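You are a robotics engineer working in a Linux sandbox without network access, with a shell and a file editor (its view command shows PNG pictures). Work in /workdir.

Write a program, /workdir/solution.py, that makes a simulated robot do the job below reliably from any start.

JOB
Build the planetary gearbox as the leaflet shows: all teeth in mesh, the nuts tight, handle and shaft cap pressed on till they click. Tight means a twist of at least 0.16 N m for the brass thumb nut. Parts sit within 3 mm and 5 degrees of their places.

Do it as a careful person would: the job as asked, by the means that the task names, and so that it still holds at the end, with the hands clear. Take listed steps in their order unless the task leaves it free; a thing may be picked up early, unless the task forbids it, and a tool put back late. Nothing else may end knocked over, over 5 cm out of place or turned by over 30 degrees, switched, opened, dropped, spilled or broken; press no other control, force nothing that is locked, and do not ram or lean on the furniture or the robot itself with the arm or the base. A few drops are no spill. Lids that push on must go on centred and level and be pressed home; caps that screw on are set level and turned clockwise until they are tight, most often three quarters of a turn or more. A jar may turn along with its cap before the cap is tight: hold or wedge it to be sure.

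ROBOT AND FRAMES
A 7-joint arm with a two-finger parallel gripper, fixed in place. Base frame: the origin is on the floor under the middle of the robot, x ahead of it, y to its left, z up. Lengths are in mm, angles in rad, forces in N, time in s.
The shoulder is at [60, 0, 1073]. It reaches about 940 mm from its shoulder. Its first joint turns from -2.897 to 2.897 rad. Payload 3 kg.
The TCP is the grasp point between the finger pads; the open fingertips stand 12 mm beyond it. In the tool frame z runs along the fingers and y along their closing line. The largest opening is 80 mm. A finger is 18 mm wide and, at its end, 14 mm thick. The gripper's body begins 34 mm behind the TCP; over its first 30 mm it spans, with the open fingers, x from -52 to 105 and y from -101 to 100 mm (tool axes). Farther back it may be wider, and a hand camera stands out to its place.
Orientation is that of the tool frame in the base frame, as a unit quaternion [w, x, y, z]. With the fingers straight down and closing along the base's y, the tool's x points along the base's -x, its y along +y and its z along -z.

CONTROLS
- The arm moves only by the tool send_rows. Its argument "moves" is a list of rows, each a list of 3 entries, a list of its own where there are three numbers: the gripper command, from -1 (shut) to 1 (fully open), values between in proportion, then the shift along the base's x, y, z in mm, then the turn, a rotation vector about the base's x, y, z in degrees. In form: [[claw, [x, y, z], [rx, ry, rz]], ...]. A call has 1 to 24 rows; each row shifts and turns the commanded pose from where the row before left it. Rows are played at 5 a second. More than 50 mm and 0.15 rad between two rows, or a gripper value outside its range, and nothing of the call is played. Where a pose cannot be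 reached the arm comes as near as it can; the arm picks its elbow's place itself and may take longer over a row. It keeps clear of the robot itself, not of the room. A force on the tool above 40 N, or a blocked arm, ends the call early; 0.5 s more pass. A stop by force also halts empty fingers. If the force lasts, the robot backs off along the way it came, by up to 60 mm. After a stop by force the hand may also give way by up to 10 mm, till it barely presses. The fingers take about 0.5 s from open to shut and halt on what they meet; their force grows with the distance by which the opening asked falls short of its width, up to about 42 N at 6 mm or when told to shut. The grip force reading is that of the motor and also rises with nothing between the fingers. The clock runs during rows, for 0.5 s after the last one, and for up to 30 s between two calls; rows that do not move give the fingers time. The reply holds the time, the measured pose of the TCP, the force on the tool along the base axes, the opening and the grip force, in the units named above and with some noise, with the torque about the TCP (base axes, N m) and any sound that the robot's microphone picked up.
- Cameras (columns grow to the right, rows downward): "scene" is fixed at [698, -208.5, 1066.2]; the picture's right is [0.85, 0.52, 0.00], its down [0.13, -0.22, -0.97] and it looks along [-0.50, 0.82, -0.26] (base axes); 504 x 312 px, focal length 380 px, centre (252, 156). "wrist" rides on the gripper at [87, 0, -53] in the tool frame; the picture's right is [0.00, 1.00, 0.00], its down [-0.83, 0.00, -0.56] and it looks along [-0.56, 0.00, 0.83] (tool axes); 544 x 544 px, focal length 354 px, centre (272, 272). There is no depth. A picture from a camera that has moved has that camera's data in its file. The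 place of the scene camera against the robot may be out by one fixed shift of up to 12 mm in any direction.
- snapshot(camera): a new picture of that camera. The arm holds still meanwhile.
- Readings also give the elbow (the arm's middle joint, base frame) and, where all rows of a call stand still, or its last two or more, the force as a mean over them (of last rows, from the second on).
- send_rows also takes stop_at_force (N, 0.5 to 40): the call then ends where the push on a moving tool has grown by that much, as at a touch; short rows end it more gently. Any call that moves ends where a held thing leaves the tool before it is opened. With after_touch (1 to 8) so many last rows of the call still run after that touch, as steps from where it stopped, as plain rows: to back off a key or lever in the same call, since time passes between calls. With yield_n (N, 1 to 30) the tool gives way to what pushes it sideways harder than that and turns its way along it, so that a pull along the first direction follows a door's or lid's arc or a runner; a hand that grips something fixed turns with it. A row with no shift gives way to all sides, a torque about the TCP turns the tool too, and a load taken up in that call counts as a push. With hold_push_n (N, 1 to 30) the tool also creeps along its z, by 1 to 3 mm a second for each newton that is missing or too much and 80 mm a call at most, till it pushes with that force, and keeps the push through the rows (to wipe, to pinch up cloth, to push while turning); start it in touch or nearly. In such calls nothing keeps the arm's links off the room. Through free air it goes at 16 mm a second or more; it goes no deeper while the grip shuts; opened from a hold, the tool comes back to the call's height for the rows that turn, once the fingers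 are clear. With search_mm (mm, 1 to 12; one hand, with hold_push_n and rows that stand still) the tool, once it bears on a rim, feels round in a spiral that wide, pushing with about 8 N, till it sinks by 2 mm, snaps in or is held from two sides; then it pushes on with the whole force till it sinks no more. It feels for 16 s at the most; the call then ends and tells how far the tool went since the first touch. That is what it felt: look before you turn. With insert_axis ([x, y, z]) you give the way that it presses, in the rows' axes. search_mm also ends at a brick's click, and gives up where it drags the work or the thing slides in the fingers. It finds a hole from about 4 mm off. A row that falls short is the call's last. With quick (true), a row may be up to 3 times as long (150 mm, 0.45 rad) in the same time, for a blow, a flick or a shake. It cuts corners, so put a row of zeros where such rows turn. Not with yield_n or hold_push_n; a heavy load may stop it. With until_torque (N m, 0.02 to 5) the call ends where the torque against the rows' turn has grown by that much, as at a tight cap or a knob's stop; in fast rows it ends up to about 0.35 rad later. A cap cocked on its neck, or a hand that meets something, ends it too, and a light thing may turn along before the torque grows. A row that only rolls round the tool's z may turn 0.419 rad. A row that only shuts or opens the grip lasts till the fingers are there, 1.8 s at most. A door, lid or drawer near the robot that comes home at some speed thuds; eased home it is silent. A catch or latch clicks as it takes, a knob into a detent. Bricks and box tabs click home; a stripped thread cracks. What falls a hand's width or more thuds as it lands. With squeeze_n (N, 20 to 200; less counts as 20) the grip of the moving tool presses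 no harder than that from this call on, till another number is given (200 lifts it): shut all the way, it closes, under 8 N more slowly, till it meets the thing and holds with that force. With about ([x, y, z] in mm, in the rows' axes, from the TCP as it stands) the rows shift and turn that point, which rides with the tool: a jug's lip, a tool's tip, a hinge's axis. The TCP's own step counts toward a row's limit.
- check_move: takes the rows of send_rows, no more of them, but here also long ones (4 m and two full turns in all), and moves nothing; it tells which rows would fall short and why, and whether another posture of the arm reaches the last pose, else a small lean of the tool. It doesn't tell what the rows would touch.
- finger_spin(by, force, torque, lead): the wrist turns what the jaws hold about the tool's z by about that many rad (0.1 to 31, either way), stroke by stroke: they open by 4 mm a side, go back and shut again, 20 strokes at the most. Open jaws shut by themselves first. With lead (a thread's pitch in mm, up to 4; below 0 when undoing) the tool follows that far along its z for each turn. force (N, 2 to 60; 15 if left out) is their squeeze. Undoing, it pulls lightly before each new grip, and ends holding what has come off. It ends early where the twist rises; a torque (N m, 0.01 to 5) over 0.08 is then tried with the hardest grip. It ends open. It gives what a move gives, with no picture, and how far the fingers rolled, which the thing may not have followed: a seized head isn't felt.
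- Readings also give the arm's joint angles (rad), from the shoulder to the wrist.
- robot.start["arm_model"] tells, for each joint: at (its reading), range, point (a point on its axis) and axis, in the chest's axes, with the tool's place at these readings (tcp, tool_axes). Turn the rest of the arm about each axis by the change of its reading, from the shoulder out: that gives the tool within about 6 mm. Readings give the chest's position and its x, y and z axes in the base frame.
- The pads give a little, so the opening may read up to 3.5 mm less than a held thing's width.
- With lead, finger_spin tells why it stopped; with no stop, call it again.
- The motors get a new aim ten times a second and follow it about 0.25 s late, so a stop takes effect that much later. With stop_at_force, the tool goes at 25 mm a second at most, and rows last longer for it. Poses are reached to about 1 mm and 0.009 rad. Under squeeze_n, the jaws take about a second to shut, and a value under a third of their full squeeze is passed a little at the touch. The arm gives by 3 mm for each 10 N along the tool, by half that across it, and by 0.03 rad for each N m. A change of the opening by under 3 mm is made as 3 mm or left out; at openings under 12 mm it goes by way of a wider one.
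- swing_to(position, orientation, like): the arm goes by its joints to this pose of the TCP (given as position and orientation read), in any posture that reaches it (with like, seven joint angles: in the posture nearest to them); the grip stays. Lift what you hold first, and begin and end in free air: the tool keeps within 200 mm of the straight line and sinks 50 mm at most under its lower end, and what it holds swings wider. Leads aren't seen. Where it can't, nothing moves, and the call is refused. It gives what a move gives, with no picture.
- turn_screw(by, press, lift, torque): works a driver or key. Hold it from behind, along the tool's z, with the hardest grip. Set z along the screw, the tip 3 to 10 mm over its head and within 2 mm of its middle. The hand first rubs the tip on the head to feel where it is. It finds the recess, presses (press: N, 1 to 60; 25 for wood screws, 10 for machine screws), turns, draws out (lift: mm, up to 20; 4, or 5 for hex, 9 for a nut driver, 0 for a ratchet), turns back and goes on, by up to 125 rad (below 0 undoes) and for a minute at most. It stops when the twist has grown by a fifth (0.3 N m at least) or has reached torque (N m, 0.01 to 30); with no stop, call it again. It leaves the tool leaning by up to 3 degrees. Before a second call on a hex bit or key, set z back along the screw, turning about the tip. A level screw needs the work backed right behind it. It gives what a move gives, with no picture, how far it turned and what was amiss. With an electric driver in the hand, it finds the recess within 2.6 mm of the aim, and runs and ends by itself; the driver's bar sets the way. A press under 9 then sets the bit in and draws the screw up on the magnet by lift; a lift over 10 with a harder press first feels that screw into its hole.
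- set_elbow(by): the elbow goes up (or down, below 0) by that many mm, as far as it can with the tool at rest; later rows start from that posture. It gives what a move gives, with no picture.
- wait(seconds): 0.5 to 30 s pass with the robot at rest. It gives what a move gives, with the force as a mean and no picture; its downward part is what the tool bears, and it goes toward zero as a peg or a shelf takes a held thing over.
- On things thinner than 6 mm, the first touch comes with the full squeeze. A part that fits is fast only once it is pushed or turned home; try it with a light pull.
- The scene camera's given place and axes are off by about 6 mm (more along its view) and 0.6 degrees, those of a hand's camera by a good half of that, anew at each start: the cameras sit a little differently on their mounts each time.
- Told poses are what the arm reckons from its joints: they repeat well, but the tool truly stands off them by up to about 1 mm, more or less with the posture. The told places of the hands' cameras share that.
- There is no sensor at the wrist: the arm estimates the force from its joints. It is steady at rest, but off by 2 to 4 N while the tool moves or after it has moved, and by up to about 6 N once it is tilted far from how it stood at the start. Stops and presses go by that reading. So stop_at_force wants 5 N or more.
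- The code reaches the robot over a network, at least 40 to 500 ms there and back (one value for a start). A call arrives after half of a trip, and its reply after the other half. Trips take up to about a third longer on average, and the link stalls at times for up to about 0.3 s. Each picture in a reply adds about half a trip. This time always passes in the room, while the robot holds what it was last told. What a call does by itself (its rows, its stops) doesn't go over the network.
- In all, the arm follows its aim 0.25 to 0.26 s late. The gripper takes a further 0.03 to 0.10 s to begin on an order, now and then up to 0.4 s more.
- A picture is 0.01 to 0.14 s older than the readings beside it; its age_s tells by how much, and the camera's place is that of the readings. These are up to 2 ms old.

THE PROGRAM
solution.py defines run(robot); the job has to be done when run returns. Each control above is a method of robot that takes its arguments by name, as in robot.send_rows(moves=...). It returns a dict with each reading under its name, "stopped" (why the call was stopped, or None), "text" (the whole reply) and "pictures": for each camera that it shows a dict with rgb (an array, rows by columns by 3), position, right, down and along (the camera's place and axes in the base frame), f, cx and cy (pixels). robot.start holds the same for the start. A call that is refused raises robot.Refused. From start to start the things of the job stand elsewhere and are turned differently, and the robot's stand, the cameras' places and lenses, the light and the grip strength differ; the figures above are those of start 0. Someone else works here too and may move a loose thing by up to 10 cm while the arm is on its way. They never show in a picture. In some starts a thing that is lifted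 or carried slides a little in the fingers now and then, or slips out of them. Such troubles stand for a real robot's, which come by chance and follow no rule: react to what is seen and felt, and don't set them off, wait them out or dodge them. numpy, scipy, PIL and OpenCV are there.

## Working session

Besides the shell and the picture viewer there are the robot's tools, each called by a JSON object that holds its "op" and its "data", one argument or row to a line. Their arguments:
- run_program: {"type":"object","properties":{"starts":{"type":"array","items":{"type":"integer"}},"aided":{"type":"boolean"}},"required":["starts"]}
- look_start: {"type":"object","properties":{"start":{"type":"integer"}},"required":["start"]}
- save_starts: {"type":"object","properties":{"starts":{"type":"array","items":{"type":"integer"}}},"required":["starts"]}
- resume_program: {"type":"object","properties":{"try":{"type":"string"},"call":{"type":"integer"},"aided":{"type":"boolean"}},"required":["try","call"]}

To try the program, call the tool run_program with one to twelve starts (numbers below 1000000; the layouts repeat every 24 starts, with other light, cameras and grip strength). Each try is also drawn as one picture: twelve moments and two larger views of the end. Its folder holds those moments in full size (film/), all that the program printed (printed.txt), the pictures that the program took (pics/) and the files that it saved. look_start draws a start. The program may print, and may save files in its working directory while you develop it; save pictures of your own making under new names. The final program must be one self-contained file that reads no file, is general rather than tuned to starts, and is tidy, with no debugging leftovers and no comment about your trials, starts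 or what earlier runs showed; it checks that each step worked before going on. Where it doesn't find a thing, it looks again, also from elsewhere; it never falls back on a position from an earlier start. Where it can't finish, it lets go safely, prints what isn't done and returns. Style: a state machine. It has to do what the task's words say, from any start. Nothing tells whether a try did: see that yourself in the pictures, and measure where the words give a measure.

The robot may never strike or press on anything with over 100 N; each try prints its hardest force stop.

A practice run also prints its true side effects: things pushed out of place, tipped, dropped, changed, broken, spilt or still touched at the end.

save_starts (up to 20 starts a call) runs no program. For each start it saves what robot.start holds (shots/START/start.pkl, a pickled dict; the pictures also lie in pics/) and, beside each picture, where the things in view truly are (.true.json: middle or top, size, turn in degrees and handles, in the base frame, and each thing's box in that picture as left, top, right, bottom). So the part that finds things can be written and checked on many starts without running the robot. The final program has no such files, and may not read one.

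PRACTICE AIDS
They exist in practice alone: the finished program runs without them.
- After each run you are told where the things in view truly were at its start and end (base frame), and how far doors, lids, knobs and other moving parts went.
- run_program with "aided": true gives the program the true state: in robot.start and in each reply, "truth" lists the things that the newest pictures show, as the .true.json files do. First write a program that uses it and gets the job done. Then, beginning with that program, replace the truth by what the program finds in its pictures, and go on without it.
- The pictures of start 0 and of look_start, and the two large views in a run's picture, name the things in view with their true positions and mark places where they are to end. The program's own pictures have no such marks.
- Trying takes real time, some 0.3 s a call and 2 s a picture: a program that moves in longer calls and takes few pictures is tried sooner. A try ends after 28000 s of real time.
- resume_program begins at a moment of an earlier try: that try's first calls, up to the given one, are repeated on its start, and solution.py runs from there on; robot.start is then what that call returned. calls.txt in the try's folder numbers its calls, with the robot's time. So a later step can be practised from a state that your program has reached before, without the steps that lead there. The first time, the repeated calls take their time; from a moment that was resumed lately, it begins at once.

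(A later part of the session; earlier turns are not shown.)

```bash
cd /workdir; sed -n 1,520p dev/m7_job.py
```

```text
# ----------------------------------------------------------------------------------------------
# The job, as a state machine: each state is a method that returns the next one.
# ----------------------------------------------------------------------------------------------

SURE, LIKELY = 0.5, 0.36
NUT_TWIST, NUT_TURNS, PITCH = 0.19, 6.1, 1.0
PRESSED = {BEARING: 12, CAP: 0, HANDLE: 0}  # the push fits, and the opening of the fingers that press them home
SNUG = (*PRESSED, NUT)  # the parts that have to meet their seat within a millimetre


class Dropped(Exception):
    """The part has left the fingers."""


class Slipped(Exception):
    """The fingers have lost their place on the part, but still hold it by something."""


class Stuck(Exception):
    """The job cannot go on."""


class Part:
    """A loose part, and the grasps that have failed on it."""

    def __init__(self, kind, pose):
        self.kind, self.pose = kind, pose
        self.failed, self.ends_known = [], kind.shape not in (CAP, HANDLE)

    @property
    def middle(self):
        return apply(self.pose, self.kind.shape.middle)


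class Job:
    def __init__(self, robot):
        self.robot, self.arm = robot, Arm(robot)
        self.box = self.room = None
        self.loose = []
        self.part = self.grasp = self.width = None  # the part in work, the tool's pose on it and its width there
        self.clearance = 13  # how much wider than the part the fingers open
        self.gripped, self.sag = None, 0  # the opening as it was gripped, and how much lower than known it may hang
        self.held = self.taken = None  # the part's pose in the tool frame, as last seen and as it was gripped
        self.last_held = self.last_seen = None
        self.views, self.turned = [], 0  # the pictures of the seat, and the turn that the carrier is to be given
        self.seated_tool, self.drop = None, 0.0  # the tool's pose with the part seated, and how far the hand stays above it
        self.started = self.fastened = self.hexagon_seen = False
        self.setbacks = self.misses = self.blocked = 0
        self.popped, self.redone, self.doubts = False, [], []

    def run(self):
        state = self.find_foot
        state = getattr(self, "first", state)  # dev
        while state:
            checkpoint(self, state)  # dev
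            note("=====", state.__name__, self.box and self.box.done < len(self.box.steps) and self.box.step.kind.name, self.arm.reply["clock"], "call", CALLS[0])  # dev
            try:
                state = state()
            except Dropped:
                note("DROPPED")  # dev
                self.held, self.last_seen = None, self.arm.pose[:3, 3]
                state = self.search
            except Slipped:
                note("SLIPPED")  # dev
                self.gripped, self.sag = self.arm.gap, 20 + self.part.kind.shape.radius
                state = self.set_down
            except (Stuck, self.robot.Refused) as reason:
                print("Stopped:", reason)
                state = self.withdraw if state != self.withdraw else self.report

    # --- States: finding things ---------------------------------------------------------------

    def find_foot(self):
        """Finds the foot, from the scene picture or by looking round, and calibrates the hand camera on it."""
        arm = self.arm
        sight_fingers(arm.camera, [View(self.robot.start["pictures"]["wrist"], arm.camera, arm.gap)])
        scene = View(self.robot.start["pictures"]["scene"], Camera(), None)
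        places = [foot[:3, 3] for foot in self.feet_in(scene, arm.shoulder, 900, 30)[:2]]
        for place in places + [arm.around(640, bearing, TABLE) for bearing in (45, 0, 90, -45, 135, -90)]:
            self.go(self.over(place, 220, 0, -10, 70))
            view = arm.look()
            for foot in self.feet_in(view, place, 330, 9)[:2]:
                foot, _ = best_of(FOOT, [foot @ turn("z", a) for a in range(-60, 60, 3)], grid(4, 1), [view])
                foot, share = fit(FOOT, foot, [view], [4, 4, 2, 0.5, 0.5, 3])
                if share > SURE:
                    self.box = Gearbox(level(foot))
                    return self.survey
        raise Stuck("the foot was not found")

    def survey(self):
        """Looks at the foot from four sides and over the table on both sides of it."""
        arm, centre = self.arm, self.box.foot[:3, 3]
        close = []
        for roll, opening in ((150, 60), (70, 25), (-70, 45), (0, 80)):
            arm.opening = opening
            self.go(self.over(centre, 160, roll, 0, 10))
            close.append(arm.look())
        sight_fingers(arm.camera, close)
        self.box.foot = calibrate(arm.camera, close, self.box.foot)
        rim = apply(self.box.foot, [polar(r, a) for r in (98, 104) for a in range(0, 360, 6)])
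        arm.camera.white = np.median(np.vstack([v.read(v.project(rim[v.shows(rim)])) for v in close]), 0)
        views = self.sweep(((-110, -15, (-130, -260, -380)), (20, -5, (-320, -170, 0, 170, 320, 440)), (-110, -15, (370, 250, 130))))
        self.box = Gearbox(calibrate(arm.camera, close + [v for v in views if v.shows(centre)], self.box.foot))
        note("FOOT", self.box.foot[:3, 3], yaw_of(self.box.foot), "mount", difference(arm.camera.mount, NOMINAL_MOUNT), arm.camera.white)  # dev
        self.room = Surroundings(close + views, self.box.foot)
        for kind in KINDS.values():
            self.detect(kind, views, centre, 560, [self.room.table + BOARD + min(0.6 * kind.shape.top, 16)])
        return self.choose

    def search(self):
        """Looks for a part that was dropped or moved: first where it was last seen, then all over the table."""
        self.setback("it cannot be found")
        self.started = self.fastened = False
        arm, kind, centre = self.arm, self.box.step.kind, self.last_seen
        self.loose = [part for part in self.loose if part is not self.part]
        arm.opening = 80
        views = []
        for radius, stands in ((150, ((150, -50, 0, 30), (190, 40, -15, 40), (150, 0, -15, 110))),
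                               (240, ((200, -80, 0, 0), (200, 80, 0, 0), (220, 0, -20, 160)))):
            if centre is not None:
                views += self.look_from([self.over(centre, *stand) for stand in stands])
            if views:
                self.locate_gearbox(views)
                if self.detect(kind, views, centre, radius, self.room.table + np.arange(8, 90, 12), True):
                    return self.choose
        for rows in (((-110, -15, (-380, -260, -130, 130, 250, 370)), (20, -5, (440, 320, 170, 0, -170, -320))),
                     ((-190, -15, (-480, -330, -180, 0, 180, 330, 480)), (-40, -5, (580, 500, -450, -540)))):
            views += self.sweep(rows)
            self.locate_gearbox(views)
            if self.detect(kind, views, self.box.foot[:3, 3], 660, self.room.table + np.array([8, 20, 40]), True):
                return self.choose
        raise Stuck(f"no {kind.name} was found")

    # --- States: taking a part ----------------------------------------------------------------

    def choose(self):
        """Picks the loose part for the next step, and a grasp that suits its seat too."""
        box, shape = self.box, self.box.step.kind.shape
        if box.done == len(box.steps):
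            return self.inspect
        parts = [part for part in self.loose if part.kind is box.step.kind]
        for part in parts:
            if not self.started and (self.is_started(part.pose) or self.is_seated(part.pose)):
                self.loose.remove(part)
                if shape not in SNUG:
                    return self.finish(part.pose)
                self.part, self.started = part, True
        if shape is HANDLE and abs(box.crank_offset()) > 8 and self.setbacks < 6:
            self.turned = -round(box.crank_offset())
            return self.steer
        if self.started:
            return self.regrip if shape is NUT else self.press
        if not parts:
            self.part = self.last_seen = None
            return self.search
        fallen = [part for part in parts if apart(part.pose, box.foot) < 88]
        if shape in (BEARING, RING) and not fallen:
            self.turned = self.carrier_turn()
            if self.turned or np.linalg.norm(box.tip) > 2:
                return self.steer
        if shape is CRANK and not self.hexagon_seen:
            return self.sight_hexagon
        plans = [(plan, part) for part in fallen or parts for plan in [self.plan(part)] if plan]
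        if not plans:
            self.part = (fallen or parts)[0]
            return self.make_way
        (_, self.grasp, self.width, self.clearance), self.part = min(plans, key=lambda item: item[0][0])
        return self.approach if self.part.ends_known else self.tell_ends

    def make_way(self):
        """No grasp is left on the part: turns the carrier off it, tries the failed grasps anew or looks again."""
        part = self.part
        self.turned = self.freeing_turn(part) if part.kind.shape is BEARING and apart(part.pose, self.box.foot) < 88 else 0
        if self.turned:
            return self.steer
        if part.failed:
            part.failed = []
            return self.choose
        self.blocked += 1
        if self.blocked > 2:
            raise Stuck(f"the hand cannot get at the {part.kind.name}")
        self.last_seen = part.middle
        return self.search

    def sight_hexagon(self):
        """Measures the turn of the sun's hexagon, which the crank will hide."""
        box, self.arm.opening = self.box, 80
        views = self.look_from([self.over(box.foot[:3, 3], 135, roll, 0, 0) for roll in (60, -30)])
        self.locate_gearbox(views)
        self.hexagon_seen = box.measure_hexagon(views)
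        if not self.hexagon_seen:
            self.setback("the sun's hexagon cannot be made out")
        return self.choose

    def tell_ends(self):
        """Finds out at which end of the cap or the handle the hole is."""
        arm, part = self.arm, self.part
        shape, ends = part.kind.shape, {}
        arm.opening = 80
        for height, outward in ((shape.top, 1), (0, -1)):
            normal = outward * part.pose[:3, 2]
            stands = [self.aimed(part.middle, 135, yaw, lean) for yaw in range(0, 360, 15) for lean in (0, -15)]
            stands = [(unit(apply(tool, NOMINAL_MOUNT[:3, 3]) - part.middle) @ normal - abs(arm.posture(tool)[3]) / 2000, tool)
                      for tool in stands if self.reaches(tool) and overlap(tool, hand_boxes(80), self.obstacles(), 8) < -5]
            facing, tool = max(stands, key=lambda stand: stand[0], default=(0, None))
            if facing > 0.35:
                self.go(tool)
                view = arm.look()
                if not self.resight(view):
                    return self.search
                if part.pose[:3, 2] @ normal * outward < 0.9:
                    self.setback("it keeps moving")
                    return self.choose
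                ends[outward] = hollowness(view, part.pose, height)
        note("ENDS", ends)  # dev
        if ends.get(1, 0.2) > ends.get(-1, 0.2):
            part.pose = tidied(part.kind, part.pose @ shift(2 * shape.middle) @ turn("x", 180))
        part.ends_known = True
        return self.choose

    def approach(self):
        """Looks at the part from above, comes down round it and looks again. A round part is first seen from the side."""
        arm, part = self.arm, self.part
        kind, before, hover = part.kind, part.pose, shift(0, 0, 48) @ self.grasp
        arm.opening = min(80, self.width + 34)
        self.go(hover if kind.period else self.rolled(hover))
        views = [arm.look()]
        if not self.resight(views[0]):
            return self.search
        change = difference(part.pose, before)
        if np.linalg.norm(change[:3]) > 7 or np.linalg.norm(swing(part.pose[:3, 2], before[:3, 2])) > 9:
            self.setback("it keeps moving")
            return self.choose
        arm.opening = min(80, self.width + self.clearance)
        if not kind.period:
            self.go(hover)
        arm.trim(shift(0, 0, 32) @ self.grasp_now(before))
        if arm.trim(shift(0, 0, 5) @ self.grasp_now(before), 4, stop_at_force=8):
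            views.append(arm.look())
            tilt = 0.4 if tilt_of(part.pose) < 2 else 3
            spin = 3 if kind.period or tilt > 1 else 0.01
            part.pose, share = fit(kind.shape, part.pose, views, [3, 3, 3, tilt, tilt, spin], self.neighbours(part), 7)
            note("DOWN", difference(part.pose, before), share, part.pose[:3, 3]); mark(views[1], "down", [(kind.shape, part.pose)])  # dev
            if share < LIKELY - 0.06:
                self.last_seen = part.middle
                arm.rise(40)
                return self.search
            grasp = self.grasp_now(before)
            if arm.trim(grasp, 2.5, stop_at_force=8) or arm.pose[2, 3] - grasp[2, 3] < 1.5:
                self.grasp = grasp
                return self.take
        self.setback("the fingers meet something on their way to it")
        part.failed.append(self.grasp)
        arm.rise(40)
        return self.choose

    def take(self):
        """Shuts the fingers on the part, which centres it between them, and lifts it."""
        arm, part = self.arm, self.part
        held = shift(0, -(inverse(arm.pose) @ self.grasp)[1, 3], 0) @ inverse(arm.pose) @ part.pose
        arm.grip(0)
        if not -5 < arm.gap - self.width < 3:
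            part.failed.append(self.grasp)
            self.last_seen = part.middle
            arm.grip(self.width + self.clearance)
            arm.rise(40)
            return self.search
        self.held = self.taken = held
        self.loose.remove(part)
        self.gripped, self.sag, self.misses = arm.gap, 0, 0
        arm.rise(14, 4)
        self.check_grip()
        return self.carry

    # --- States: putting it in its place ------------------------------------------------------

    def carry(self):
        """Takes the part to above its seat, clear of the gearbox wherever that may stand. A snug seat is first seen from the side."""
        step, place = self.box.step, self.placing(self.held, self.width)
        if not place:
            return self.set_down
        self.seated_tool, self.views = self.box.seat(step, place[1]) @ inverse(self.held), []
        above = shift(0, 0, 94 - step.height) @ self.seated_tool
        self.go(self.rolled(above) if step.kind.shape in SNUG else above)
        return self.align

    def align(self):
        """Measures the seat and the held part in one picture, and brings the part just over the seat."""
        arm, box, step = self.arm, self.box, self.box.step
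        view, snug = arm.look(), step.kind.shape in SNUG
        view.load = [(step.kind.shape, view.tool @ self.held)]
        self.views = self.views[:snug] + [view]
        if not box.measure(self.views):
            self.setback("the gearbox cannot be made out")
            self.refind_gearbox()
            return self.carry
        if not self.resight_held(view):
            raise Slipped
        box.recount(self.views, 0)
        mark(view, "align", box.bodies() + [(step.kind.shape, view.tool @ self.held)])  # dev
        place = self.placing(self.held, self.width, self.seated_tool)
        if not place:
            return self.set_down
        _, twist, self.drop = place
        self.seated_tool = box.seat(step, twist) @ inverse(self.held)
        offset = difference(arm.pose, self.seated_tool)
        note("OFFSET", offset, "drop", self.drop)  # dev
        far = np.linalg.norm(offset[:2]) > 8 or np.linalg.norm(offset[3:]) > 10
        if far:
            if not snug or len(self.views) > 1:
                self.setback("its seat keeps moving")
            self.go(shift(0, 0, 94 - step.height) @ self.seated_tool)
        if self.left() > step.depth + 22:
            arm.trim(shift(0, 0, self.left() - 3) @ self.seated_tool)
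            clear = arm.trim(shift(0, 0, step.depth + 7) @ self.seated_tool, 5, stop_at_force=10)
            self.check_grip()
            return self.align if clear else self.back_off
        if far:
            return self.align
        for height in (5.5, 4, 2.5, 1.2):
            arm.trim(shift(0, 0, step.depth + height) @ self.seated_tool)
            self.check_grip()
            if apart(arm.pose, self.seated_tool) < (0.3 if snug else 0.5):
                break
        note("AIMED", difference(arm.pose, self.seated_tool))  # dev
        return self.start if step.kind.shape in PRESSED else self.lower

    def lower(self):
        """Lets the part down onto its shaft, pin or posts as far as the hand can follow it, feeling for the hole and the mesh."""
        arm, step = self.arm, self.box.step
        shape, entered = step.kind.shape, max(step.depth - 6, self.drop)
        shifts = [shift(polar(radius, angle)) for radius, pitch in ((0.9, 60), (1.8, 40)) for angle in range(0, 360, pitch)]
        if not self.probe([] if shape in (PLANET, CRANK, NUT) else shifts[:15 if self.misses else 6], entered, step.depth - 2.5, 1.5, 8):
            if shape is NUT:
                arm.feel(8, -UP)
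                self.check_grip()
                self.seated_tool = shift(*difference(arm.pose, self.seated_tool)[:2], 0) @ self.seated_tool
                self.descend(entered, 1.5, 8)
            if self.left() > step.depth - 2.5 and shape is not CRANK:
                return self.back_off
        if shape is NUT:
            return self.spin
        centre = shift((self.seated_tool @ self.held)[:3, 3])
        sizes = {PLANET: (4, 8, 12), SUN: (4, 8, 12), CRANK: (5, 10, 16, 22, 28)}.get(shape, ())
        twists = [centre @ turn("z", sign * size) @ inverse(centre) for size in sizes for sign in (1, -1)]
        if self.probe([np.eye(4), *twists], self.drop or -1, self.drop + 2.2, 3, 9 if twists else 12):
            return self.release
        return self.back_off

    def back_off(self):
        """Lifts a part that did not go down, to look at it again."""
        self.setback("it does not go onto its seat")
        self.misses, self.hexagon_seen = self.misses + 1, False
        self.arm.rise(max(self.box.step.depth + 8 - self.left(), 5), 5)
        self.check_grip()
        if self.misses > (1 if self.box.step is self.box.crank else 2):
            return self.set_down
        return self.carry if self.box.step.kind.shape in SNUG else self.align

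    def spin(self):
        """Runs the nut down its stud, in strokes as long as the wrist and the room allow."""
        arm, wanted = self.arm, 360 * (NUT_TURNS if self.held is not None else np.clip(self.left() / PITCH + 0.5, 1.5, NUT_TURNS))
        first, angle, turned, self.held = arm.aim, 0.0, 0.0, None
        back, forth = (self.free_roll(first, self.width + 10, limit) for limit in (-330, 330))
        if forth - back < 70:
            raise Stuck("there is no room to turn the nut")
        while turned < wanted:
            if arm.opening or forth < 60:
                arm.roll(first, angle, back, self.width + 10)
                angle = back
            stroke = min(forth - angle, max(wanted - turned, 30))
            turned += stroke
            first = shift(0, 0, -min(PITCH * stroke / 360, max(self.left(), 0))) @ first
            arm.roll(first, angle, angle + stroke, 0)
            angle, arm.opening = angle + stroke, self.width + 10
        arm.roll(first, angle, np.clip(angle, back, forth - 60), self.width + 10)
        return self.tighten

    def regrip(self):
        """Brings the open fingers round a nut that sits on its stud."""
        arm, box, step = self.arm, self.box, self.box.step
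        point, yaw, self.width = step.kind.grips[0]
        self.last_held = inverse(hand(point, yaw) @ shift(0, 0, -FINGERTIP))
        place = self.placing(self.last_held, self.width + 6)
        if not place:
            raise Stuck("the hand cannot get at the nut")
        arm.opening = self.width + 12
        self.go(shift(0, 0, 35) @ box.seat(step, place[1]) @ inverse(self.last_held))
        pose, share = self.sight_on_seat([arm.look()])
        if share < LIKELY or not self.is_started(pose):
            self.last_seen = pose[:3, 3]
            return self.search
        self.seated_tool = box.seat(step, place[1]) @ inverse(self.last_held)
        for height in (25, max(self.misfit(pose)[1], 0)):
            arm.trim(shift(0, 0, height) @ self.seated_tool, 4, stop_at_force=8)
        return self.spin

    def tighten(self):
        """Turns the nut on in small steps until the twist has risen, and reads that against the open hand."""
        arm = self.arm
        arm.grip(0)
        twists = [arm.twist()]
        while len(twists) < 24 and twists[-1] - twists[0] < NUT_TWIST + 0.05:
            arm.play([arm.aim @ turn("z", 2.5)])
            twists.append(arm.twist())
        arm.grip(self.width + 10)
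        twist = twists[-1] - arm.twist()
        note("TWIST", round(twist, 2), np.array(twists))  # dev
        self.fastened, self.misses = twist > NUT_TWIST, self.misses + 1
        return self.retreat if self.fastened or self.misses > 6 else self.spin

    def start(self):
        """Pushes a bearing, the cap or the handle on until it stays there, following the carrier if that tips."""
        arm, box, step = self.arm, self.box, self.box.step
        self.descend(step.depth - 1.8, 1.5, 8)
        self.rock(box.pressed_tip())
        axis, touch = box.seat(step)[:3, 2], arm.pose
        if self.misses:
            arm.feel(12, -axis)
            self.listen()
            self.check_grip()
        for force in (9, 13, 17):
            if np.linalg.norm(arm.pose[:3, 3] - touch[:3, 3]) < 6 and not self.fastened:
                arm.push(force, 1.2, -axis)
                self.listen()
                self.check_grip()
        arm.push(4, 1.6, -axis)
        view = arm.look()
        view.load = [(step.kind.shape, view.tool @ self.held)]
        box.measure([view])
        self.resight_held(view)
        aside, height, tilt = self.misfit(arm.pose @ self.held)
        note("STARTED", np.array([aside, height, tilt])); mark(view, "start", box.bodies() + [(step.kind.shape, view.tool @ self.held)])  # dev
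        if not self.fastened and (height > step.depth - 3.2 or tilt > 12 and height > step.depth - 5):
            self.rock(0.55 * box.tip)
            return self.back_off
        self.held, self.started = None, True
        arm.grip(self.width + 10)
        arm.line(shift(18 * axis) @ arm.aim, 6)
        box.tip = 0.55 * box.tip
        return self.press

    def press(self):
        """Pushes the started part home with the fingertips."""
        arm, box, step = self.arm, self.box, self.box.step
        shape, plan = step.kind.shape, self.pressing(arm.pose)
        if not plan:
            if shape is not BEARING:
                raise Stuck(f"the hand cannot press the {step.kind.name} home")
            self.turned = self.carrier_turn()
            return self.steer
        arm.opening, touch = PRESSED[shape], plan[1]
        self.go(shift(0, 0, step.depth + 18) @ box.seat(step) @ touch)
        pose, share = self.sight_on_seat([arm.look()])
        aside, height, tilt = self.misfit(pose)
        if share < LIKELY - 0.06 or aside > 2.8 or tilt > 20:
            self.last_seen = pose[:3, 3]
            return self.search
        for clearance in (9, 3, 0.5):
            arm.trim(box.seat(step) @ shift(0, 0, height + clearance) @ touch, 6, stop_at_force=12)
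        self.rock(box.pressed_tip())
        seat = box.seat(step)
        self.seated_tool, self.last_held = seat @ touch, inverse(touch)
        for force in (23, 30, 30):
            arm.push(force, 2.4, -seat[:3, 2])
            self.listen()
            note("PRESSED", self.left(), self.fastened)  # dev
            if self.fastened or shape is BEARING and self.left() < 0.3:
                break
        arm.push(4, 1.6, -seat[:3, 2])
        arm.line(shift((step.depth + 4) * seat[:3, 2]) @ arm.aim, 5)
        box.tip = 0.55 * box.tip
        return self.retreat

    def steer(self):
        """Takes the carrier by a pin or the crank by its arm, sets it level and turns it to where the next step needs it."""
        arm, box, turned = self.arm, self.box, self.turned
        step, width = (box.crank, 16) if box.crank in box.seated else (box.carrier, 7.7)
        self.setback(f"the {step.kind.name} does not stay where it is put")
        arm.opening, hold = width + 10.5, self.steering(step, width + 10.5, turned)
        before = box.seat(step) @ hold
        self.go(shift(0, 0, 28) @ before)
        if not box.measure([arm.look()]) or apart(before, box.seat(step) @ hold) > 12:
            self.refind_gearbox()
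            return self.choose
        if all([arm.trim(box.seat(step) @ shift(0, 0, height) @ hold, 6, stop_at_force=8) for height in (13, 0)]):
            if np.linalg.norm(box.tip) > 2:
                arm.grip(0)
                self.rock(0 * UP)
            arm.grip(width + 4.3)
            if turned:
                angles = np.linspace(0, turned + np.copysign(3, turned), 2 + abs(turned) // 6)[1:]
                arm.play([box.motion(box.tip, angle) @ arm.aim for angle in angles])
                box.angle += turned / step.ratio
        arm.grip(width + 10.5)
        arm.rise(40, 10)
        views = [arm.look()]
        box.measure(views)
        box.recount(views, self.started)
        return self.choose

    def release(self):
        self.held = None
        self.arm.grip(self.width + 6)
        return self.retreat

    def retreat(self):
        self.arm.rise(max(35, 92 - self.box.step.height - self.left()), 10)
        self.arm.grip(80)
        return self.check

    def check(self):
        """Makes sure by sight that the part sits in its place, and that it has clicked or is tight if it has to."""
        arm, box, step = self.arm, self.box, self.box.step
        views = [arm.look()]
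        twist = yaw_of(inverse(box.seat(step)) @ self.seated_tool @ self.last_held)
        while True:
            pose, share = self.sight_on_seat(views, twist)
```

```bash
cd /workdir; sed -n 520,1041p dev/m7_job.py
```

```text
            pose, share = self.sight_on_seat(views, twist)
            clicked = self.fastened and step.kind.shape in PRESSED and self.is_started(pose) and self.misfit(pose)[1] < 3
            if share > LIKELY - 0.04 and (clicked or self.is_seated(pose)):
                if self.fastened or step.kind.shape not in (NUT, CAP, HANDLE):
                    return self.finish(pose)
                if self.started and self.misses > 0:
                    self.doubts.append(f"the {step.kind.name} is down, but was not felt or heard to be fast")
                    return self.finish(pose)
            if share > LIKELY and self.is_started(pose):
                self.setback("it does not go home")
                self.started, self.misses = True, self.misses + 1
                return self.choose
            if len(views) == 2:
                self.last_seen = pose[:3, 3]
                return self.search
            self.go(self.over(pose[:3, 3], 140, 50 if arm.posture(arm.pose)[3] < 0 else -50, 0, 0))
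            views.append(arm.look())

    def finish(self, pose):
        self.box.add(pose)
        self.listen()
        self.part, self.started, self.fastened = None, False, False
        self.setbacks = self.misses = self.blocked = 0
        return self.choose

    def set_down(self):
        """Puts the held part on a free spot of a board, as upright as the hand can get it, to take it anew."""
        arm, part = self.arm, self.part
        self.setback("it cannot be held in a way that fits")
        rest = self.resting(self.held, self.width, arm.pose[:3, 3])
        if not rest:
            raise Stuck(f"there is no place to put the {part.kind.name} down")
        self.put_down(rest[1])
        pose = rest[1] @ self.last_held
        self.last_seen = apply(pose, part.kind.shape.middle)
        if self.sag or tilt_of(tidied(part.kind, pose)) > 30:
            return self.search
        part.pose = level(tidied(part.kind, pose))
        part.pose[2, 3], part.failed = self.room.table + BOARD, []
        self.loose.append(part)
        return self.choose

    # --- States: the end ----------------------------------------------------------------------

    def inspect(self):
        """Looks the finished gearbox over from two sides, and goes back to a part that has come off or loose."""
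        box = self.box
        views = self.look_from([self.over(box.foot[:3, 3], 165, roll, 0, 10) for roll in (-45, 45)])
        self.locate_gearbox(views)
        bodies, amiss = box.bodies(), []
        for k, step in enumerate(box.steps, 1):
            if step.height > 50:
                shape, seat = bodies[k]
                pose, share = fit(shape, seat, views, [1, 1, 1, 1, 1, 2 if step.kind.period else 0.01], bodies[:k] + bodies[k + 1:], 4)
                error = difference(pose, seat)
                note("INSPECT", step.kind.name, error, share); mark(views[1], "inspect", bodies[::-1])  # dev
                if share < LIKELY or np.linalg.norm(error[:3]) > 2.5 or tilt_of(pose) > 5 or shape is CAP and self.popped:
                    amiss.append(step)
        for step in amiss:
            if step.kind.shape in SNUG and step not in self.redone:
                box.reopen(step)
                self.redone.append(step)
                self.started, self.popped = True, self.popped and step.kind.shape is not CAP
                return self.choose
        self.doubts += [f"the {step.kind.name} is not seen in its place at the end" for step in amiss]
        return self.withdraw

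    def withdraw(self):
        """Puts down what is still in the fingers and takes the hand away."""
        arm = self.arm
        try:
            if self.held is not None:
                arm.rise(max(0, self.room.table + 95 - lowest(self.part.kind.shape, arm.pose @ self.held)), 5)
                rest = self.resting(self.held, self.width, arm.pose[:3, 3])
                if rest:
                    self.put_down(rest[1])
        except (Dropped, Slipped):
            arm.grip(80)
        arm.rise(max(0, TABLE + 170 - arm.pose[2, 3]), 10)
        return self.report

    def report(self):
        box = self.box or Gearbox()
        left = [step.kind.name for step in box.steps[box.done:]]
        print("Not fitted: " + ", ".join(left) + "." if left else "All parts of the gearbox are fitted.")
        for doubt in self.doubts:
            print("Not made sure of:", doubt)

    # --- Seeing -------------------------------------------------------------------------------

    def feet_in(self, view, centre, radius, spread):
        """Rough poses of the foot that a view suggests, the likeliest first."""
        points = [p for p in propose(BASE, [view], centre, radius, [TABLE + 8]) if 300 < self.arm.range(p) < 880 and view.shows(p)]
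        found = [best_of(FOOT, [shift(*p[:2], TABLE) @ turn("z", a) for a in range(0, 120, 10)], grid(spread, spread / 9), [view])
                 for p in points[:10]]
        return [pose for pose, _ in sorted(found, key=lambda item: -item[1])]

    def locate_gearbox(self, views):
        """Follows the gearbox in those views that show it, also if it was pushed aside."""
        box = self.box
        views = nearest_views(views, box.foot[:3, 3], 2)
        if not views or box.measure(views):
            return
        for foot in self.feet_in(views[0], box.foot[:3, 3], 200, 9)[:2]:
            foot[2, 3] = self.room.table
            turns = [shift(foot[:3, 3] - box.foot[:3, 3]) @ box.foot @ turn("z", a) for a in range(-60, 60, 2)]
            foot, _ = best_of(FOOT, turns, grid(4, 1), views, [(s, shift(foot[:3, 3] - box.foot[:3, 3]) @ p) for s, p in box.bodies()[1:]])
            before, box.foot = box.foot, foot
            if box.measure(views):
                return
            box.foot = before

    def refind_gearbox(self):
        self.locate_gearbox(self.look_from([self.over(self.box.foot[:3, 3], 200, roll, -10, 40) for roll in (-40, 40)]))

    def detect(self, kind, views, centre, radius, heights, tumbled=False):
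        """Adds to the loose parts those of a kind that the views show and that are not yet known."""
        wanted = kind.count - sum(item.kind is kind for item in self.loose + self.box.seated)
        known = self.box.bodies() + [(part.kind.shape, part.pose) for part in self.loose]
        taken = cloud([body for body in known if body[0] is not FOOT])
        fixed = cloud([body for k, body in enumerate(known) if 0 < k <= self.box.done or body[0] is kind.shape])
        found, tried = [], 0
        for point in propose(kind, views, centre, radius, heights):
            near = nearest_views(views, point)
            if (len(near) < 2 or self.room.covers(point) or self.arm.range(point) > 930 or not tumbled and apart(point, self.box.foot) < 95
                    or kind.period <= 60 and np.linalg.norm(taken - point, axis=1).min(initial=99) < 6):
                continue
            others = [body for body in known if apart(body[1], point) < body[0].radius + 110]
            pose, share = recognise(kind, near, point, others, tumbled)
            tried += 1
            if share > LIKELY and self.can_rest(kind, pose, fixed if tumbled and share > SURE else taken):
                found.append((share, Part(kind, pose)))
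            note("  seen", kind.name, point, share, pose is not None and (pose[:3, 3], round(tilt_of(pose)), self.can_rest(kind, pose, taken)))  # dev
            if sum(share > 0.6 for share, _ in found) >= wanted or tried >= wanted + 6:
                break
        new = []
        for _, part in sorted(found, key=lambda item: -item[0]):
            if len(new) < wanted and all(np.linalg.norm(part.middle - other.middle) > 12 for other in new):
                new.append(part)
        self.loose += new
        note("DETECT", kind.name, [(p.pose[:3, 3], round(tilt_of(p.pose))) for p in new])  # dev
        return new

    def can_rest(self, kind, pose, taken):
        """Tells whether a pose is one that something supports, and no other part's place."""
        bottom, middle = lowest(kind.shape, pose), apply(pose, kind.shape.middle)
        distance, small = apart(middle, self.box.foot), kind.shape.radius < 25
        ground = self.room.ground(middle) if small else self.room.table
        low = self.room.table + 8 if distance < 88 - kind.shape.reach else ground - 4
        high = self.room.table + (95 if distance < 90 + kind.shape.radius else 30)
        return low < bottom < high and kind.shape.contains(apply(inverse(pose), taken)).sum() < 25

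    def neighbours(self, part):
        bodies = self.box.bodies() + [(other.kind.shape, other.pose) for other in self.loose if other is not part]
        return [body for body in bodies if apart(body[1], part.pose) < body[0].radius + 100]

    def resight(self, view):
        """Refines the pose of the part in work from near by. Tells whether it is still about there."""
        part, kind, others = self.part, self.part.kind, self.neighbours(self.part)
        self.last_seen = part.middle
        flat = tilt_of(part.pose) < 2.5
        pose, _ = best_of(kind.shape, [level(part.pose) if flat else part.pose], grid(5, 0.7), [view], others)
        tilt = 0.3 if flat else 4
        pose, share = fit(kind.shape, pose, [view], [2, 2, 1.5, tilt, tilt, 4 if kind.period or not flat else 0.01], others, 4)
        note("RESIGHT", difference(pose, part.pose), share, colour_score(kind, pose[None], [view])); mark(view, "hover", [(kind.shape, pose)])  # dev
        if share < LIKELY + 0.06:
            other, better = recognise(kind, [view], part.middle, others)
            if better > share + 0.08:
                pose, share, part.ends_known = other, better, kind.shape not in (CAP, HANDLE)
        part.pose = oriented(kind, pose, [view], others)
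        return share > LIKELY

    def resight_held(self, view):
        """Measures how the part sits in the fingers: as it was gripped, or else swivelled and slid along or across them."""
        kind, others, view.load = self.part.kind, self.box.bodies(), []
        across, spin = (1, 2) if kind.period else (0.3, 0.01)
        pose, share = fit(kind.shape, view.tool @ self.taken, [view], [across, 0.5, 1, 0.7, 1.5, spin], others, 5, view.tool)
        note("HELD", difference(inverse(view.tool) @ pose, self.taken), share)  # dev
        angles = np.linspace(-1, 1, 17) * (40 if kind.period <= 60 else 20)
        turns = [view.tool @ shift(0, 0, 7) @ turn("y", a) @ shift(0, 0, -7) @ self.taken for a in angles]
        taken = self.taken  # dev
        for reach, sigma, margin in ((0.7, 0.6, 0.05), (8.4, 3, 0.09)):
            if share < 0.7 - margin * 2:
                shifts = [(x, 0, z) for x in np.arange(-reach, reach + 0.1, 0.7) for z in np.arange(-8, 10.1, 0.6)]
                slid, _ = best_of(kind.shape, turns, np.array(shifts) @ view.tool[:3, :3].T, [view], others)
                slid, better = fit(kind.shape, slid, [view], [sigma, 0.5, 3, 1.5, 6, spin], others, 4, view.tool)
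                note("SLID", reach, difference(inverse(view.tool) @ slid, taken), better)  # dev
                if better > share + margin:
                    pose, share, self.taken = slid, better, inverse(view.tool) @ slid
        if share > 0.25:
            self.held = inverse(view.tool) @ pose
        view.load = [(kind.shape, view.tool @ self.held)]
        return share > 0.25

    def sight_on_seat(self, views, twist=0.0):
        """Measures the gearbox and the next part, somewhere on the way down to its seat. Gives its pose and the fit's share."""
        box, step = self.box, self.box.step
        shape, period = step.kind.shape, step.kind.period
        box.measure(views, [(shape, box.seat(step, twist))])
        turns = [box.seat(step, twist + a) for a in (range(-12, 13, 3) if period else [0])]
        pose, _ = best_of(shape, turns, np.outer(np.arange(-2, step.depth, 0.7), turns[0][:3, 2]), views, box.bodies())
        pose, share = fit(shape, pose, views, [0.4, 0.4, 1, 1.5, 1.5, 3 if period else 0.01], box.bodies(), 3)
        note("ON SEAT", difference(pose, box.seat(step, twist)), share); mark(views[-1], "check", box.bodies() + [(shape, pose)])  # dev
        return pose, share

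    def misfit(self, pose):
        """How far the next part stands aside from its seat's axis and above its seat, and its tilt."""
        error = inverse(self.box.seat(self.box.step)) @ tidied(self.box.step.kind, pose)
        return np.linalg.norm(error[:2, 3]), error[2, 3], tilt_of(error)

    def is_seated(self, pose):
        aside, height, tilt = self.misfit(pose)
        return aside < 2.2 and -3.5 < height < (1.3 if self.box.step.kind.shape in PRESSED else 2.2) and tilt < 4.5

    def is_started(self, pose):
        aside, height, tilt = self.misfit(pose)
        return self.box.step.kind.shape in SNUG and aside < 2.5 and -3.5 < height < self.box.step.depth - 1 and tilt < 15

    # --- Planning -----------------------------------------------------------------------------

    def obstacles(self, but=None):
        bodies = self.box.bodies() + [(part.kind.shape, part.pose) for part in self.loose if part is not but]
        return np.vstack([cloud(bodies), self.room.points])

    def reaches(self, tool, spare=3):
        length, roll = self.arm.slack(tool)
        return length > spare and roll > 14

    def strain(self, tool):
        """A cost for poses that lean, or are near the end of the arm's reach or of the wrist's roll."""
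        length, roll = self.arm.slack(tool)
        return (0.25 * tilt_of(tool @ FINGERS_DOWN) + 0.7 * max(0, 18 - length) + 0.2 * max(0, 40 - roll)
                + 0.02 * abs(self.arm.posture(tool)[3]))

    def plan(self, part):
        """The cheapest grasp on a part, as cost, pose of the tool, width and clearance. A tight one is the last resort."""
        return (self.cheapest(part, grasps(part.kind, part.pose), 13, (9, 5, 2))
                or self.cheapest(part, edge_grasps(part.kind, part.pose), 7, (2, 0.7)))

    def cheapest(self, part, candidates, clearance, margins):
        points, own = self.obstacles(part), apply(part.pose, part.kind.shape.cloud)
        points = points[np.abs(points[:, :2] - part.middle[:2]).max(1) < 300]
        options = [(self.strain(tool), tool, width) for tool, width in candidates
                   if self.reaches(tool) and self.reaches(shift(0, 0, 60) @ tool) and underside(tool, BODY_BOXES) > self.room.table + 1
                   and all(np.linalg.norm(difference(tool, failed) / [9, 9, 9, 25, 25, 25]) > 1 for failed in part.failed)]
        best, weighed = None, 0
        for cost, tool, width in sorted(options, key=lambda option: option[0]):
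            if best and (cost > best[0] or weighed > 48):
                break
            boxes = hand_boxes(width + clearance)
            if overlap(tool, boxes, points, margins[-1]) < 0 and overlap(tool, BODY_BOXES, np.vstack([own, points + 3 * UP]), 1) < 0:
                cost += 9 - next(margin for margin in margins if overlap(tool, boxes, points, margin) < 0)
                held = inverse(tool) @ part.pose
                onward = self.placing(held, width) or self.resting(held, width, part.middle, part)
                weighed += 1 if part.kind.period or tilt_of(part.pose) > 25 or not onward or onward[0] > 80 else 8
                if onward and (not best or cost + onward[0] < best[0]):
                    best = cost + onward[0], tool, width, clearance
        note("PLAN", part.kind.name, clearance, best and (round(best[0], 1), self.arm.posture(best[1])))  # dev
        return best

    def placing(self, held, width, near=None):
        """The cheapest way to seat a held part, as cost, twist and the height from which it has to slide down."""
        box, step = self.box, self.box.step
        if step.kind.shape is NUT and abs(apply(held, NUT.middle)[0]) > 1.5:
            return None
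        points = np.vstack([cloud(box.bodies()[:1 if step.kind.shape is BEARING else None]), self.room.leaflet])
        boxes, options = hand_boxes(width + (10 if step.kind.shape in PRESSED else 6)), []
        for twist, cost in box.twists():
            if near is not None and not step.kind.period:
                twist += wrap(yaw_of(inverse(box.seat(step)) @ near @ held), 15)
            tool = box.seat(step, twist) @ inverse(held)
            if tool[2, 2] < (-0.997 if step.kind.shape is NUT else -0.84) and self.reaches(tool, 0) and self.reaches(shift(0, 0, 70) @ tool, 0):
                if step.kind.shape is NUT:
                    cost += 0.1 * abs(self.arm.posture(tool)[3] - 75)
                if near is not None:
                    cost += 12 * (np.linalg.norm(difference(tool, near)[3:]) > 8)
                options.append((cost + self.strain(tool), twist, tool))
        best = None
        for cost, twist, tool in sorted(options, key=lambda option: option[0]):
            if best and cost > best[0]:
                break
            if step.kind.shape is BEARING:
                tool = box.motion(box.pressed_tip()) @ shift(0, 0, 6) @ tool
                cost += self.strain(tool) if self.reaches(tool, 6) else np.inf
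            drop = max(0.0, overlap(tool, boxes, points, 3 if near is None else 2))
            cost += drop + 0.2 * max(0.0, overlap(tool, boxes, points, 7) - drop)
            if drop < (step.depth - 9 if step.depth > 20 else 0.5) and cost < (best[0] if best else np.inf):
                best = cost, twist, drop
        return best

    def pressing(self, near=None, turned=0):
        """The cheapest way to press the next part home, as cost and the tool's pose on the seated part."""
        box, step = self.box, self.box.step
        shape = step.kind.shape
        points = np.vstack([cloud([body for body in box.bodies() if body[0] not in (CARRIER, BEARING)]), self.room.leaflet])
        options = []
        for yaw in range(0, 360, 10):
            touch = hand([0, 0, shape.top + FINGERTIP], yaw)
            tool = box.motion(box.pressed_tip(), turned) @ box.seat(step) @ touch
            if self.reaches(tool, 8) and self.reaches(shift(0, 0, 60) @ tool):
                away = 0 if near is None else abs(self.arm.posture(tool)[3] - self.arm.posture(near)[3])
                options.append((self.strain(tool) + 0.05 * away, touch, tool))
        for cost, touch, tool in sorted(options, key=lambda option: option[0]):
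            if overlap(tool, hand_boxes(PRESSED[shape] + 2), points, 4) < -2:
                return cost, touch
        return None

    def carrier_turn(self):
        """How far to turn the carrier: so that the next bearing can be pressed on, and at last as the leaflet shows it."""
        if self.box.step.kind.shape is not BEARING:
            turned = round(wrap(60 - self.box.angle, 120))
            return turned if abs(turned) > 8 and self.setbacks < 3 else 0
        best = None
        for turned in sorted(range(-180, 180, 15), key=abs):
            cost = 0.05 * abs(turned) + 4 * (turned != 0)
            plan = self.pressing(None, turned) if not best or cost + 3 < best[0] else None
            if plan and (not best or cost + plan[0] < best[0]):
                best = cost + plan[0], turned
        if not best:
            raise Stuck("the hand cannot press a bearing onto the carrier")
        return best[1]

    def freeing_turn(self, part):
        """How far to turn the carrier so that the hand gets at a part that has fallen under it."""
        angle = self.box.angle
        for turned in (25, -25, 50, -50):
            self.box.angle = angle + turned
            plan, self.box.angle = self.plan(part), angle
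            if plan:
                return turned
        return 0

    def steering(self, step, opening, turned):
        """The best pose of the tool on the carrier or the crank to turn it from, with a free pin or the arm between the fingers."""
        box, options = self.box, []
        fixed = [body for body in box.bodies() if body[0] in (FOOT, NUT, CAP)]
        points = np.vstack([cloud(fixed + [(part.kind.shape, part.pose) for part in self.loose]), self.room.leaflet])
        motions = [np.eye(4)] + [box.motion(0 * UP, angle) for angle in np.linspace(0, turned, 7)]
        if step is box.crank:
            ways = itertools.product([0], [(26, 0, 1.5)], (0, 180), (0, 10, -10))
        else:
            ways = itertools.product(THIRDS, [(PIN_RADIUS, 0, 16.5)], (0, 180, 25, -25, 155, 205), (0, 10, -10))
        for angle, point, yaw, lean in ways:
            hold = turn("z", angle) @ hand(point, yaw, lean) @ shift(0, 0, -FINGERTIP)
            tools = [motion @ box.seat(step) @ hold for motion in motions]
            rolls = [self.arm.posture(tool)[3] for tool in tools]
            if all(self.reaches(tool) for tool in tools) and np.abs(np.diff(rolls)).max() < 90:
                busy = 50 * (box.step.kind.shape is BEARING and angle == box.step.angle and self.started)
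                options.append((max(map(self.strain, tools)) + 4 * (yaw % 180 > 0) + 0.2 * abs(lean) + busy, hold, tools))
        for _, hold, tools in sorted(options, key=lambda option: option[0]):
            if all(overlap(tool, hand_boxes(opening), points, 3) < 0 for tool in tools):
                return hold
        raise Stuck(f"the hand cannot get at the {step.kind.name}")

    def resting(self, held, width, near, part=None):
        """The cheapest way to put a held part down on a board, as cost and pose of the tool."""
        arm, room, kind = self.arm, self.room, (part or self.part).kind
        points = np.vstack([self.obstacles(part), room.boards + 2.5 * UP])
        tall = points[points[:, 2] > room.table + BOARD + 1]
        costs = (np.linalg.norm(room.spots[:, :2] - near[:2], axis=1) + 2 * np.abs(np.linalg.norm(room.spots[:, :2] - arm.shoulder[:2], axis=1) - 560)
                 - 4 * np.minimum(room.room, kind.shape.radius + 25))
        spots = []
        for spot in room.spots[np.argsort(costs)]:
            if all(apart(spot, other) > 50 for other in spots) and np.linalg.norm(tall[:, :2] - spot[:2], axis=1).min() > kind.shape.radius + 22:
                spots.append(spot)
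                if len(spots) == 3:
                    break
        options = []
        for spot, lean in itertools.product(spots, (0, 8, -8, 15, -15, 20, 24, 28, -22, -30, -38, -45, -50)):
            tilt = tilt_of(tidied(kind, hand(spot, 0, lean) @ held))
            for roll in range(-90, 181, 45):
                tool = hand(spot, arm.bearing(spot) + roll, lean)
                middle = apply(tool @ held, kind.shape.middle)
                tool = shift(*(spot - middle)[:2], spot[2] - lowest(kind.shape, tool @ held)) @ tool
                options.append((tilt + 0.3 * self.strain(tool), tool))
        best = None
        for cost, tool in sorted(options, key=lambda option: option[0]):
            if best and cost > best[0]:
                break
            if self.reaches(tool) and self.reaches(shift(0, 0, 60) @ tool):
                drop = max(0.0, overlap(tool, hand_boxes(width + 13), points, 3), room.table + BOARD + 1 - underside(tool, hand_boxes(20)))
                if drop < 8 and (not best or cost + 2 * drop < best[0]):
                    best = cost + 2 * drop, shift(0, 0, drop) @ tool
        return best and (best[0] + 80, best[1])

    def free_roll(self, tool, opening, limit):
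        """How far toward a limit the tool can roll from a pose, within the wrist's range and clear of everything."""
        points, boxes, sign = self.obstacles(), hand_boxes(opening), np.sign(limit)
        points = points[np.linalg.norm(points[:, :2] - tool[:2, 3], axis=1) > 14]
        spare = 150 + sign * (self.arm.posture(tool)[3] - 45)
        angles = sign * np.linspace(0, np.clip(spare, 0, abs(limit)), 16)
        return float(next((a for a, b in zip(angles, angles[1:]) if overlap(tool @ turn("z", b), boxes, points, 3) > -1), angles[-1]))

    def rolled(self, tool):
        """The same pose rolled by up to a quarter turn, for a look from the side."""
        now = self.arm.posture(self.arm.pose)[3] - self.arm.posture(tool)[3]
        angles = [self.free_roll(tool, max(self.arm.opening, self.width) + 8, limit) for limit in (80, -80)]
        angle = max(angles, key=lambda a: abs(a) - 0.1 * abs(a + now))
        return tool @ turn("z", angle)

    def grasp_now(self, before):
        """The planned grasp, carried along from the part's earlier pose to its present one."""
        return self.part.pose @ inverse(before) @ self.grasp

    def over(self, point, height, roll, lean, back):
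        """A pose for looking at a point, at a height over the table and short of the point."""
        arm = self.arm
        bearing = arm.bearing(point)
        return arm.within_reach(hand(arm.around(max(arm.range(point) - back, 380), bearing, TABLE + height), bearing + roll, lean))

    @staticmethod
    def aimed(point, distance, yaw, lean):
        """The pose of the tool whose camera looks straight at a point."""
        return hand(point, yaw, lean) @ shift(-apply(NOMINAL_MOUNT, [0, 0, distance]))

    # --- Moving -------------------------------------------------------------------------------

    def go(self, goal):
        if not self.travel(goal):
            raise Stuck("the arm does not get where it should")

    def look_from(self, stands):
        """Takes a picture from each of those poses that the arm gets to."""
        return [self.arm.look() for stand in stands if self.travel(stand)]

    def travel(self, goal):
        """Travels to a pose, as low as the hand and what it holds stay well clear of everything. Tells whether it got there."""
        arm = self.arm
        for _ in range(3):
            route = arm.route(arm.aim, goal)
            rises = np.array([self.headroom(tool) for tool in route])
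            heights = ndimage.maximum_filter1d(np.array([tool[2, 3] for tool in route]) + rises, 3)
            corners = [arm.within_reach(shift(0, 0, max(0, height - tool[2, 3])) @ tool, 0) for tool, height in zip(route, heights)]
            if apart(arm.aim, goal) < 3 and len(route) == 2:
                corners = []
            arrived = arm.follow(corners + [goal])
            self.check_grip()
            if arrived:
                return True
            arm.rise(30, 10)
        return False

    def headroom(self, tool):
        """How far a pose on the way has to be raised."""
        if not self.room:
            return 0.0
        boxes = hand_boxes(max(self.arm.gap, self.arm.opening))
        if self.held is not None:
            boxes = np.vstack([boxes, box_round(self.part.kind.shape, shift(0, 0, self.sag) @ self.held)])
        floor = self.room.table + BOARD + 8 + max([24] + [part.kind.shape.top for part in self.loose])
        if apart(tool, self.box.foot) < 105 + (self.part.kind.shape.radius * 2 if self.held is not None else 45):
            floor = self.room.table + 94
        return max(0.0, floor - underside(tool, boxes), overlap(tool, boxes, self.obstacles(), 12) + 6)

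    def sweep(self, rows):
        """Takes pictures along arcs round the shoulder, each given by range, lean and lengths from the foot."""
        arm, centre, stands = self.arm, self.box.foot[:3, 3], []
        for beyond, lean, lengths in rows:
            distance = np.clip(arm.range(centre) + beyond, 380, 770)
            bearings = arm.bearing(centre) + np.degrees(np.array(lengths) / distance)
            stands += [arm.within_reach(hand(arm.around(distance, a, TABLE + 220), a, lean)) for a in bearings]
        return self.look_from(stands)

    def left(self):
        """How far the tool still is above the pose in which the part is seated."""
        return self.arm.pose[2, 3] - self.seated_tool[2, 3]

    def descend(self, height, stride, force):
        if self.left() > height + 0.3:
            self.arm.trim(shift(0, 0, height) @ self.seated_tool, stride, stop_at_force=force)
            self.check_grip()

    def probe(self, moves, height, enough, stride, force):
        """Descends to a height as aimed, and then under each of the moves, until the tool is low enough. Tells whether it is."""
        goal = self.seated_tool
        self.descend(height, stride, force)
        for move in moves:
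            if self.left() >= enough:
                self.arm.rise(2)
                self.seated_tool = move @ goal
                self.arm.trim(shift(0, 0, self.left() + 1) @ self.seated_tool)
                self.descend(height, stride, force)
        return self.left() < enough

    def rock(self, tip):
        """Moves the tool along with the carrier, from its present tip to another."""
        arm, box = self.arm, self.box
        if np.linalg.norm(tip - box.tip) > 0.5:
            arm.play([box.motion(between) @ arm.aim for between in np.linspace(box.tip, tip, 7)[1:]])
            box.tip = tip

    def put_down(self, tool):
        arm = self.arm
        self.go(shift(0, 0, 12 + self.sag) @ tool)
        arm.trim(shift(0, 0, -1) @ tool, 2, stop_at_force=6)
        self.held = None
        arm.grip(self.width + 13)
        arm.rise(45, 10)

    def check_grip(self):
        if self.held is not None:
            self.last_held = self.held
            if self.arm.gap < 3 or "left the tool" in (self.arm.reply["stopped"] or ""):
                raise Dropped
            if abs(self.arm.gap - self.gripped) > 4:
                raise Slipped

    def listen(self):
        """Notes what has been heard: the cap and the handle snap as they take, and the cap pops if it comes off."""
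        sounds, self.arm.sounds = self.arm.sounds, ""
        self.fastened |= self.box.step.kind.shape in (CAP, HANDLE) and ("snap" in sounds or "click" in sounds)
        self.popped |= "pop" in sounds

    def setback(self, reason):
        self.setbacks += 1
        note("SETBACK", reason)  # dev
        if self.setbacks > 14:
            raise Stuck(f"{self.box.step.kind.name}: {reason}")


def run(robot):
    Job(robot).run()
```

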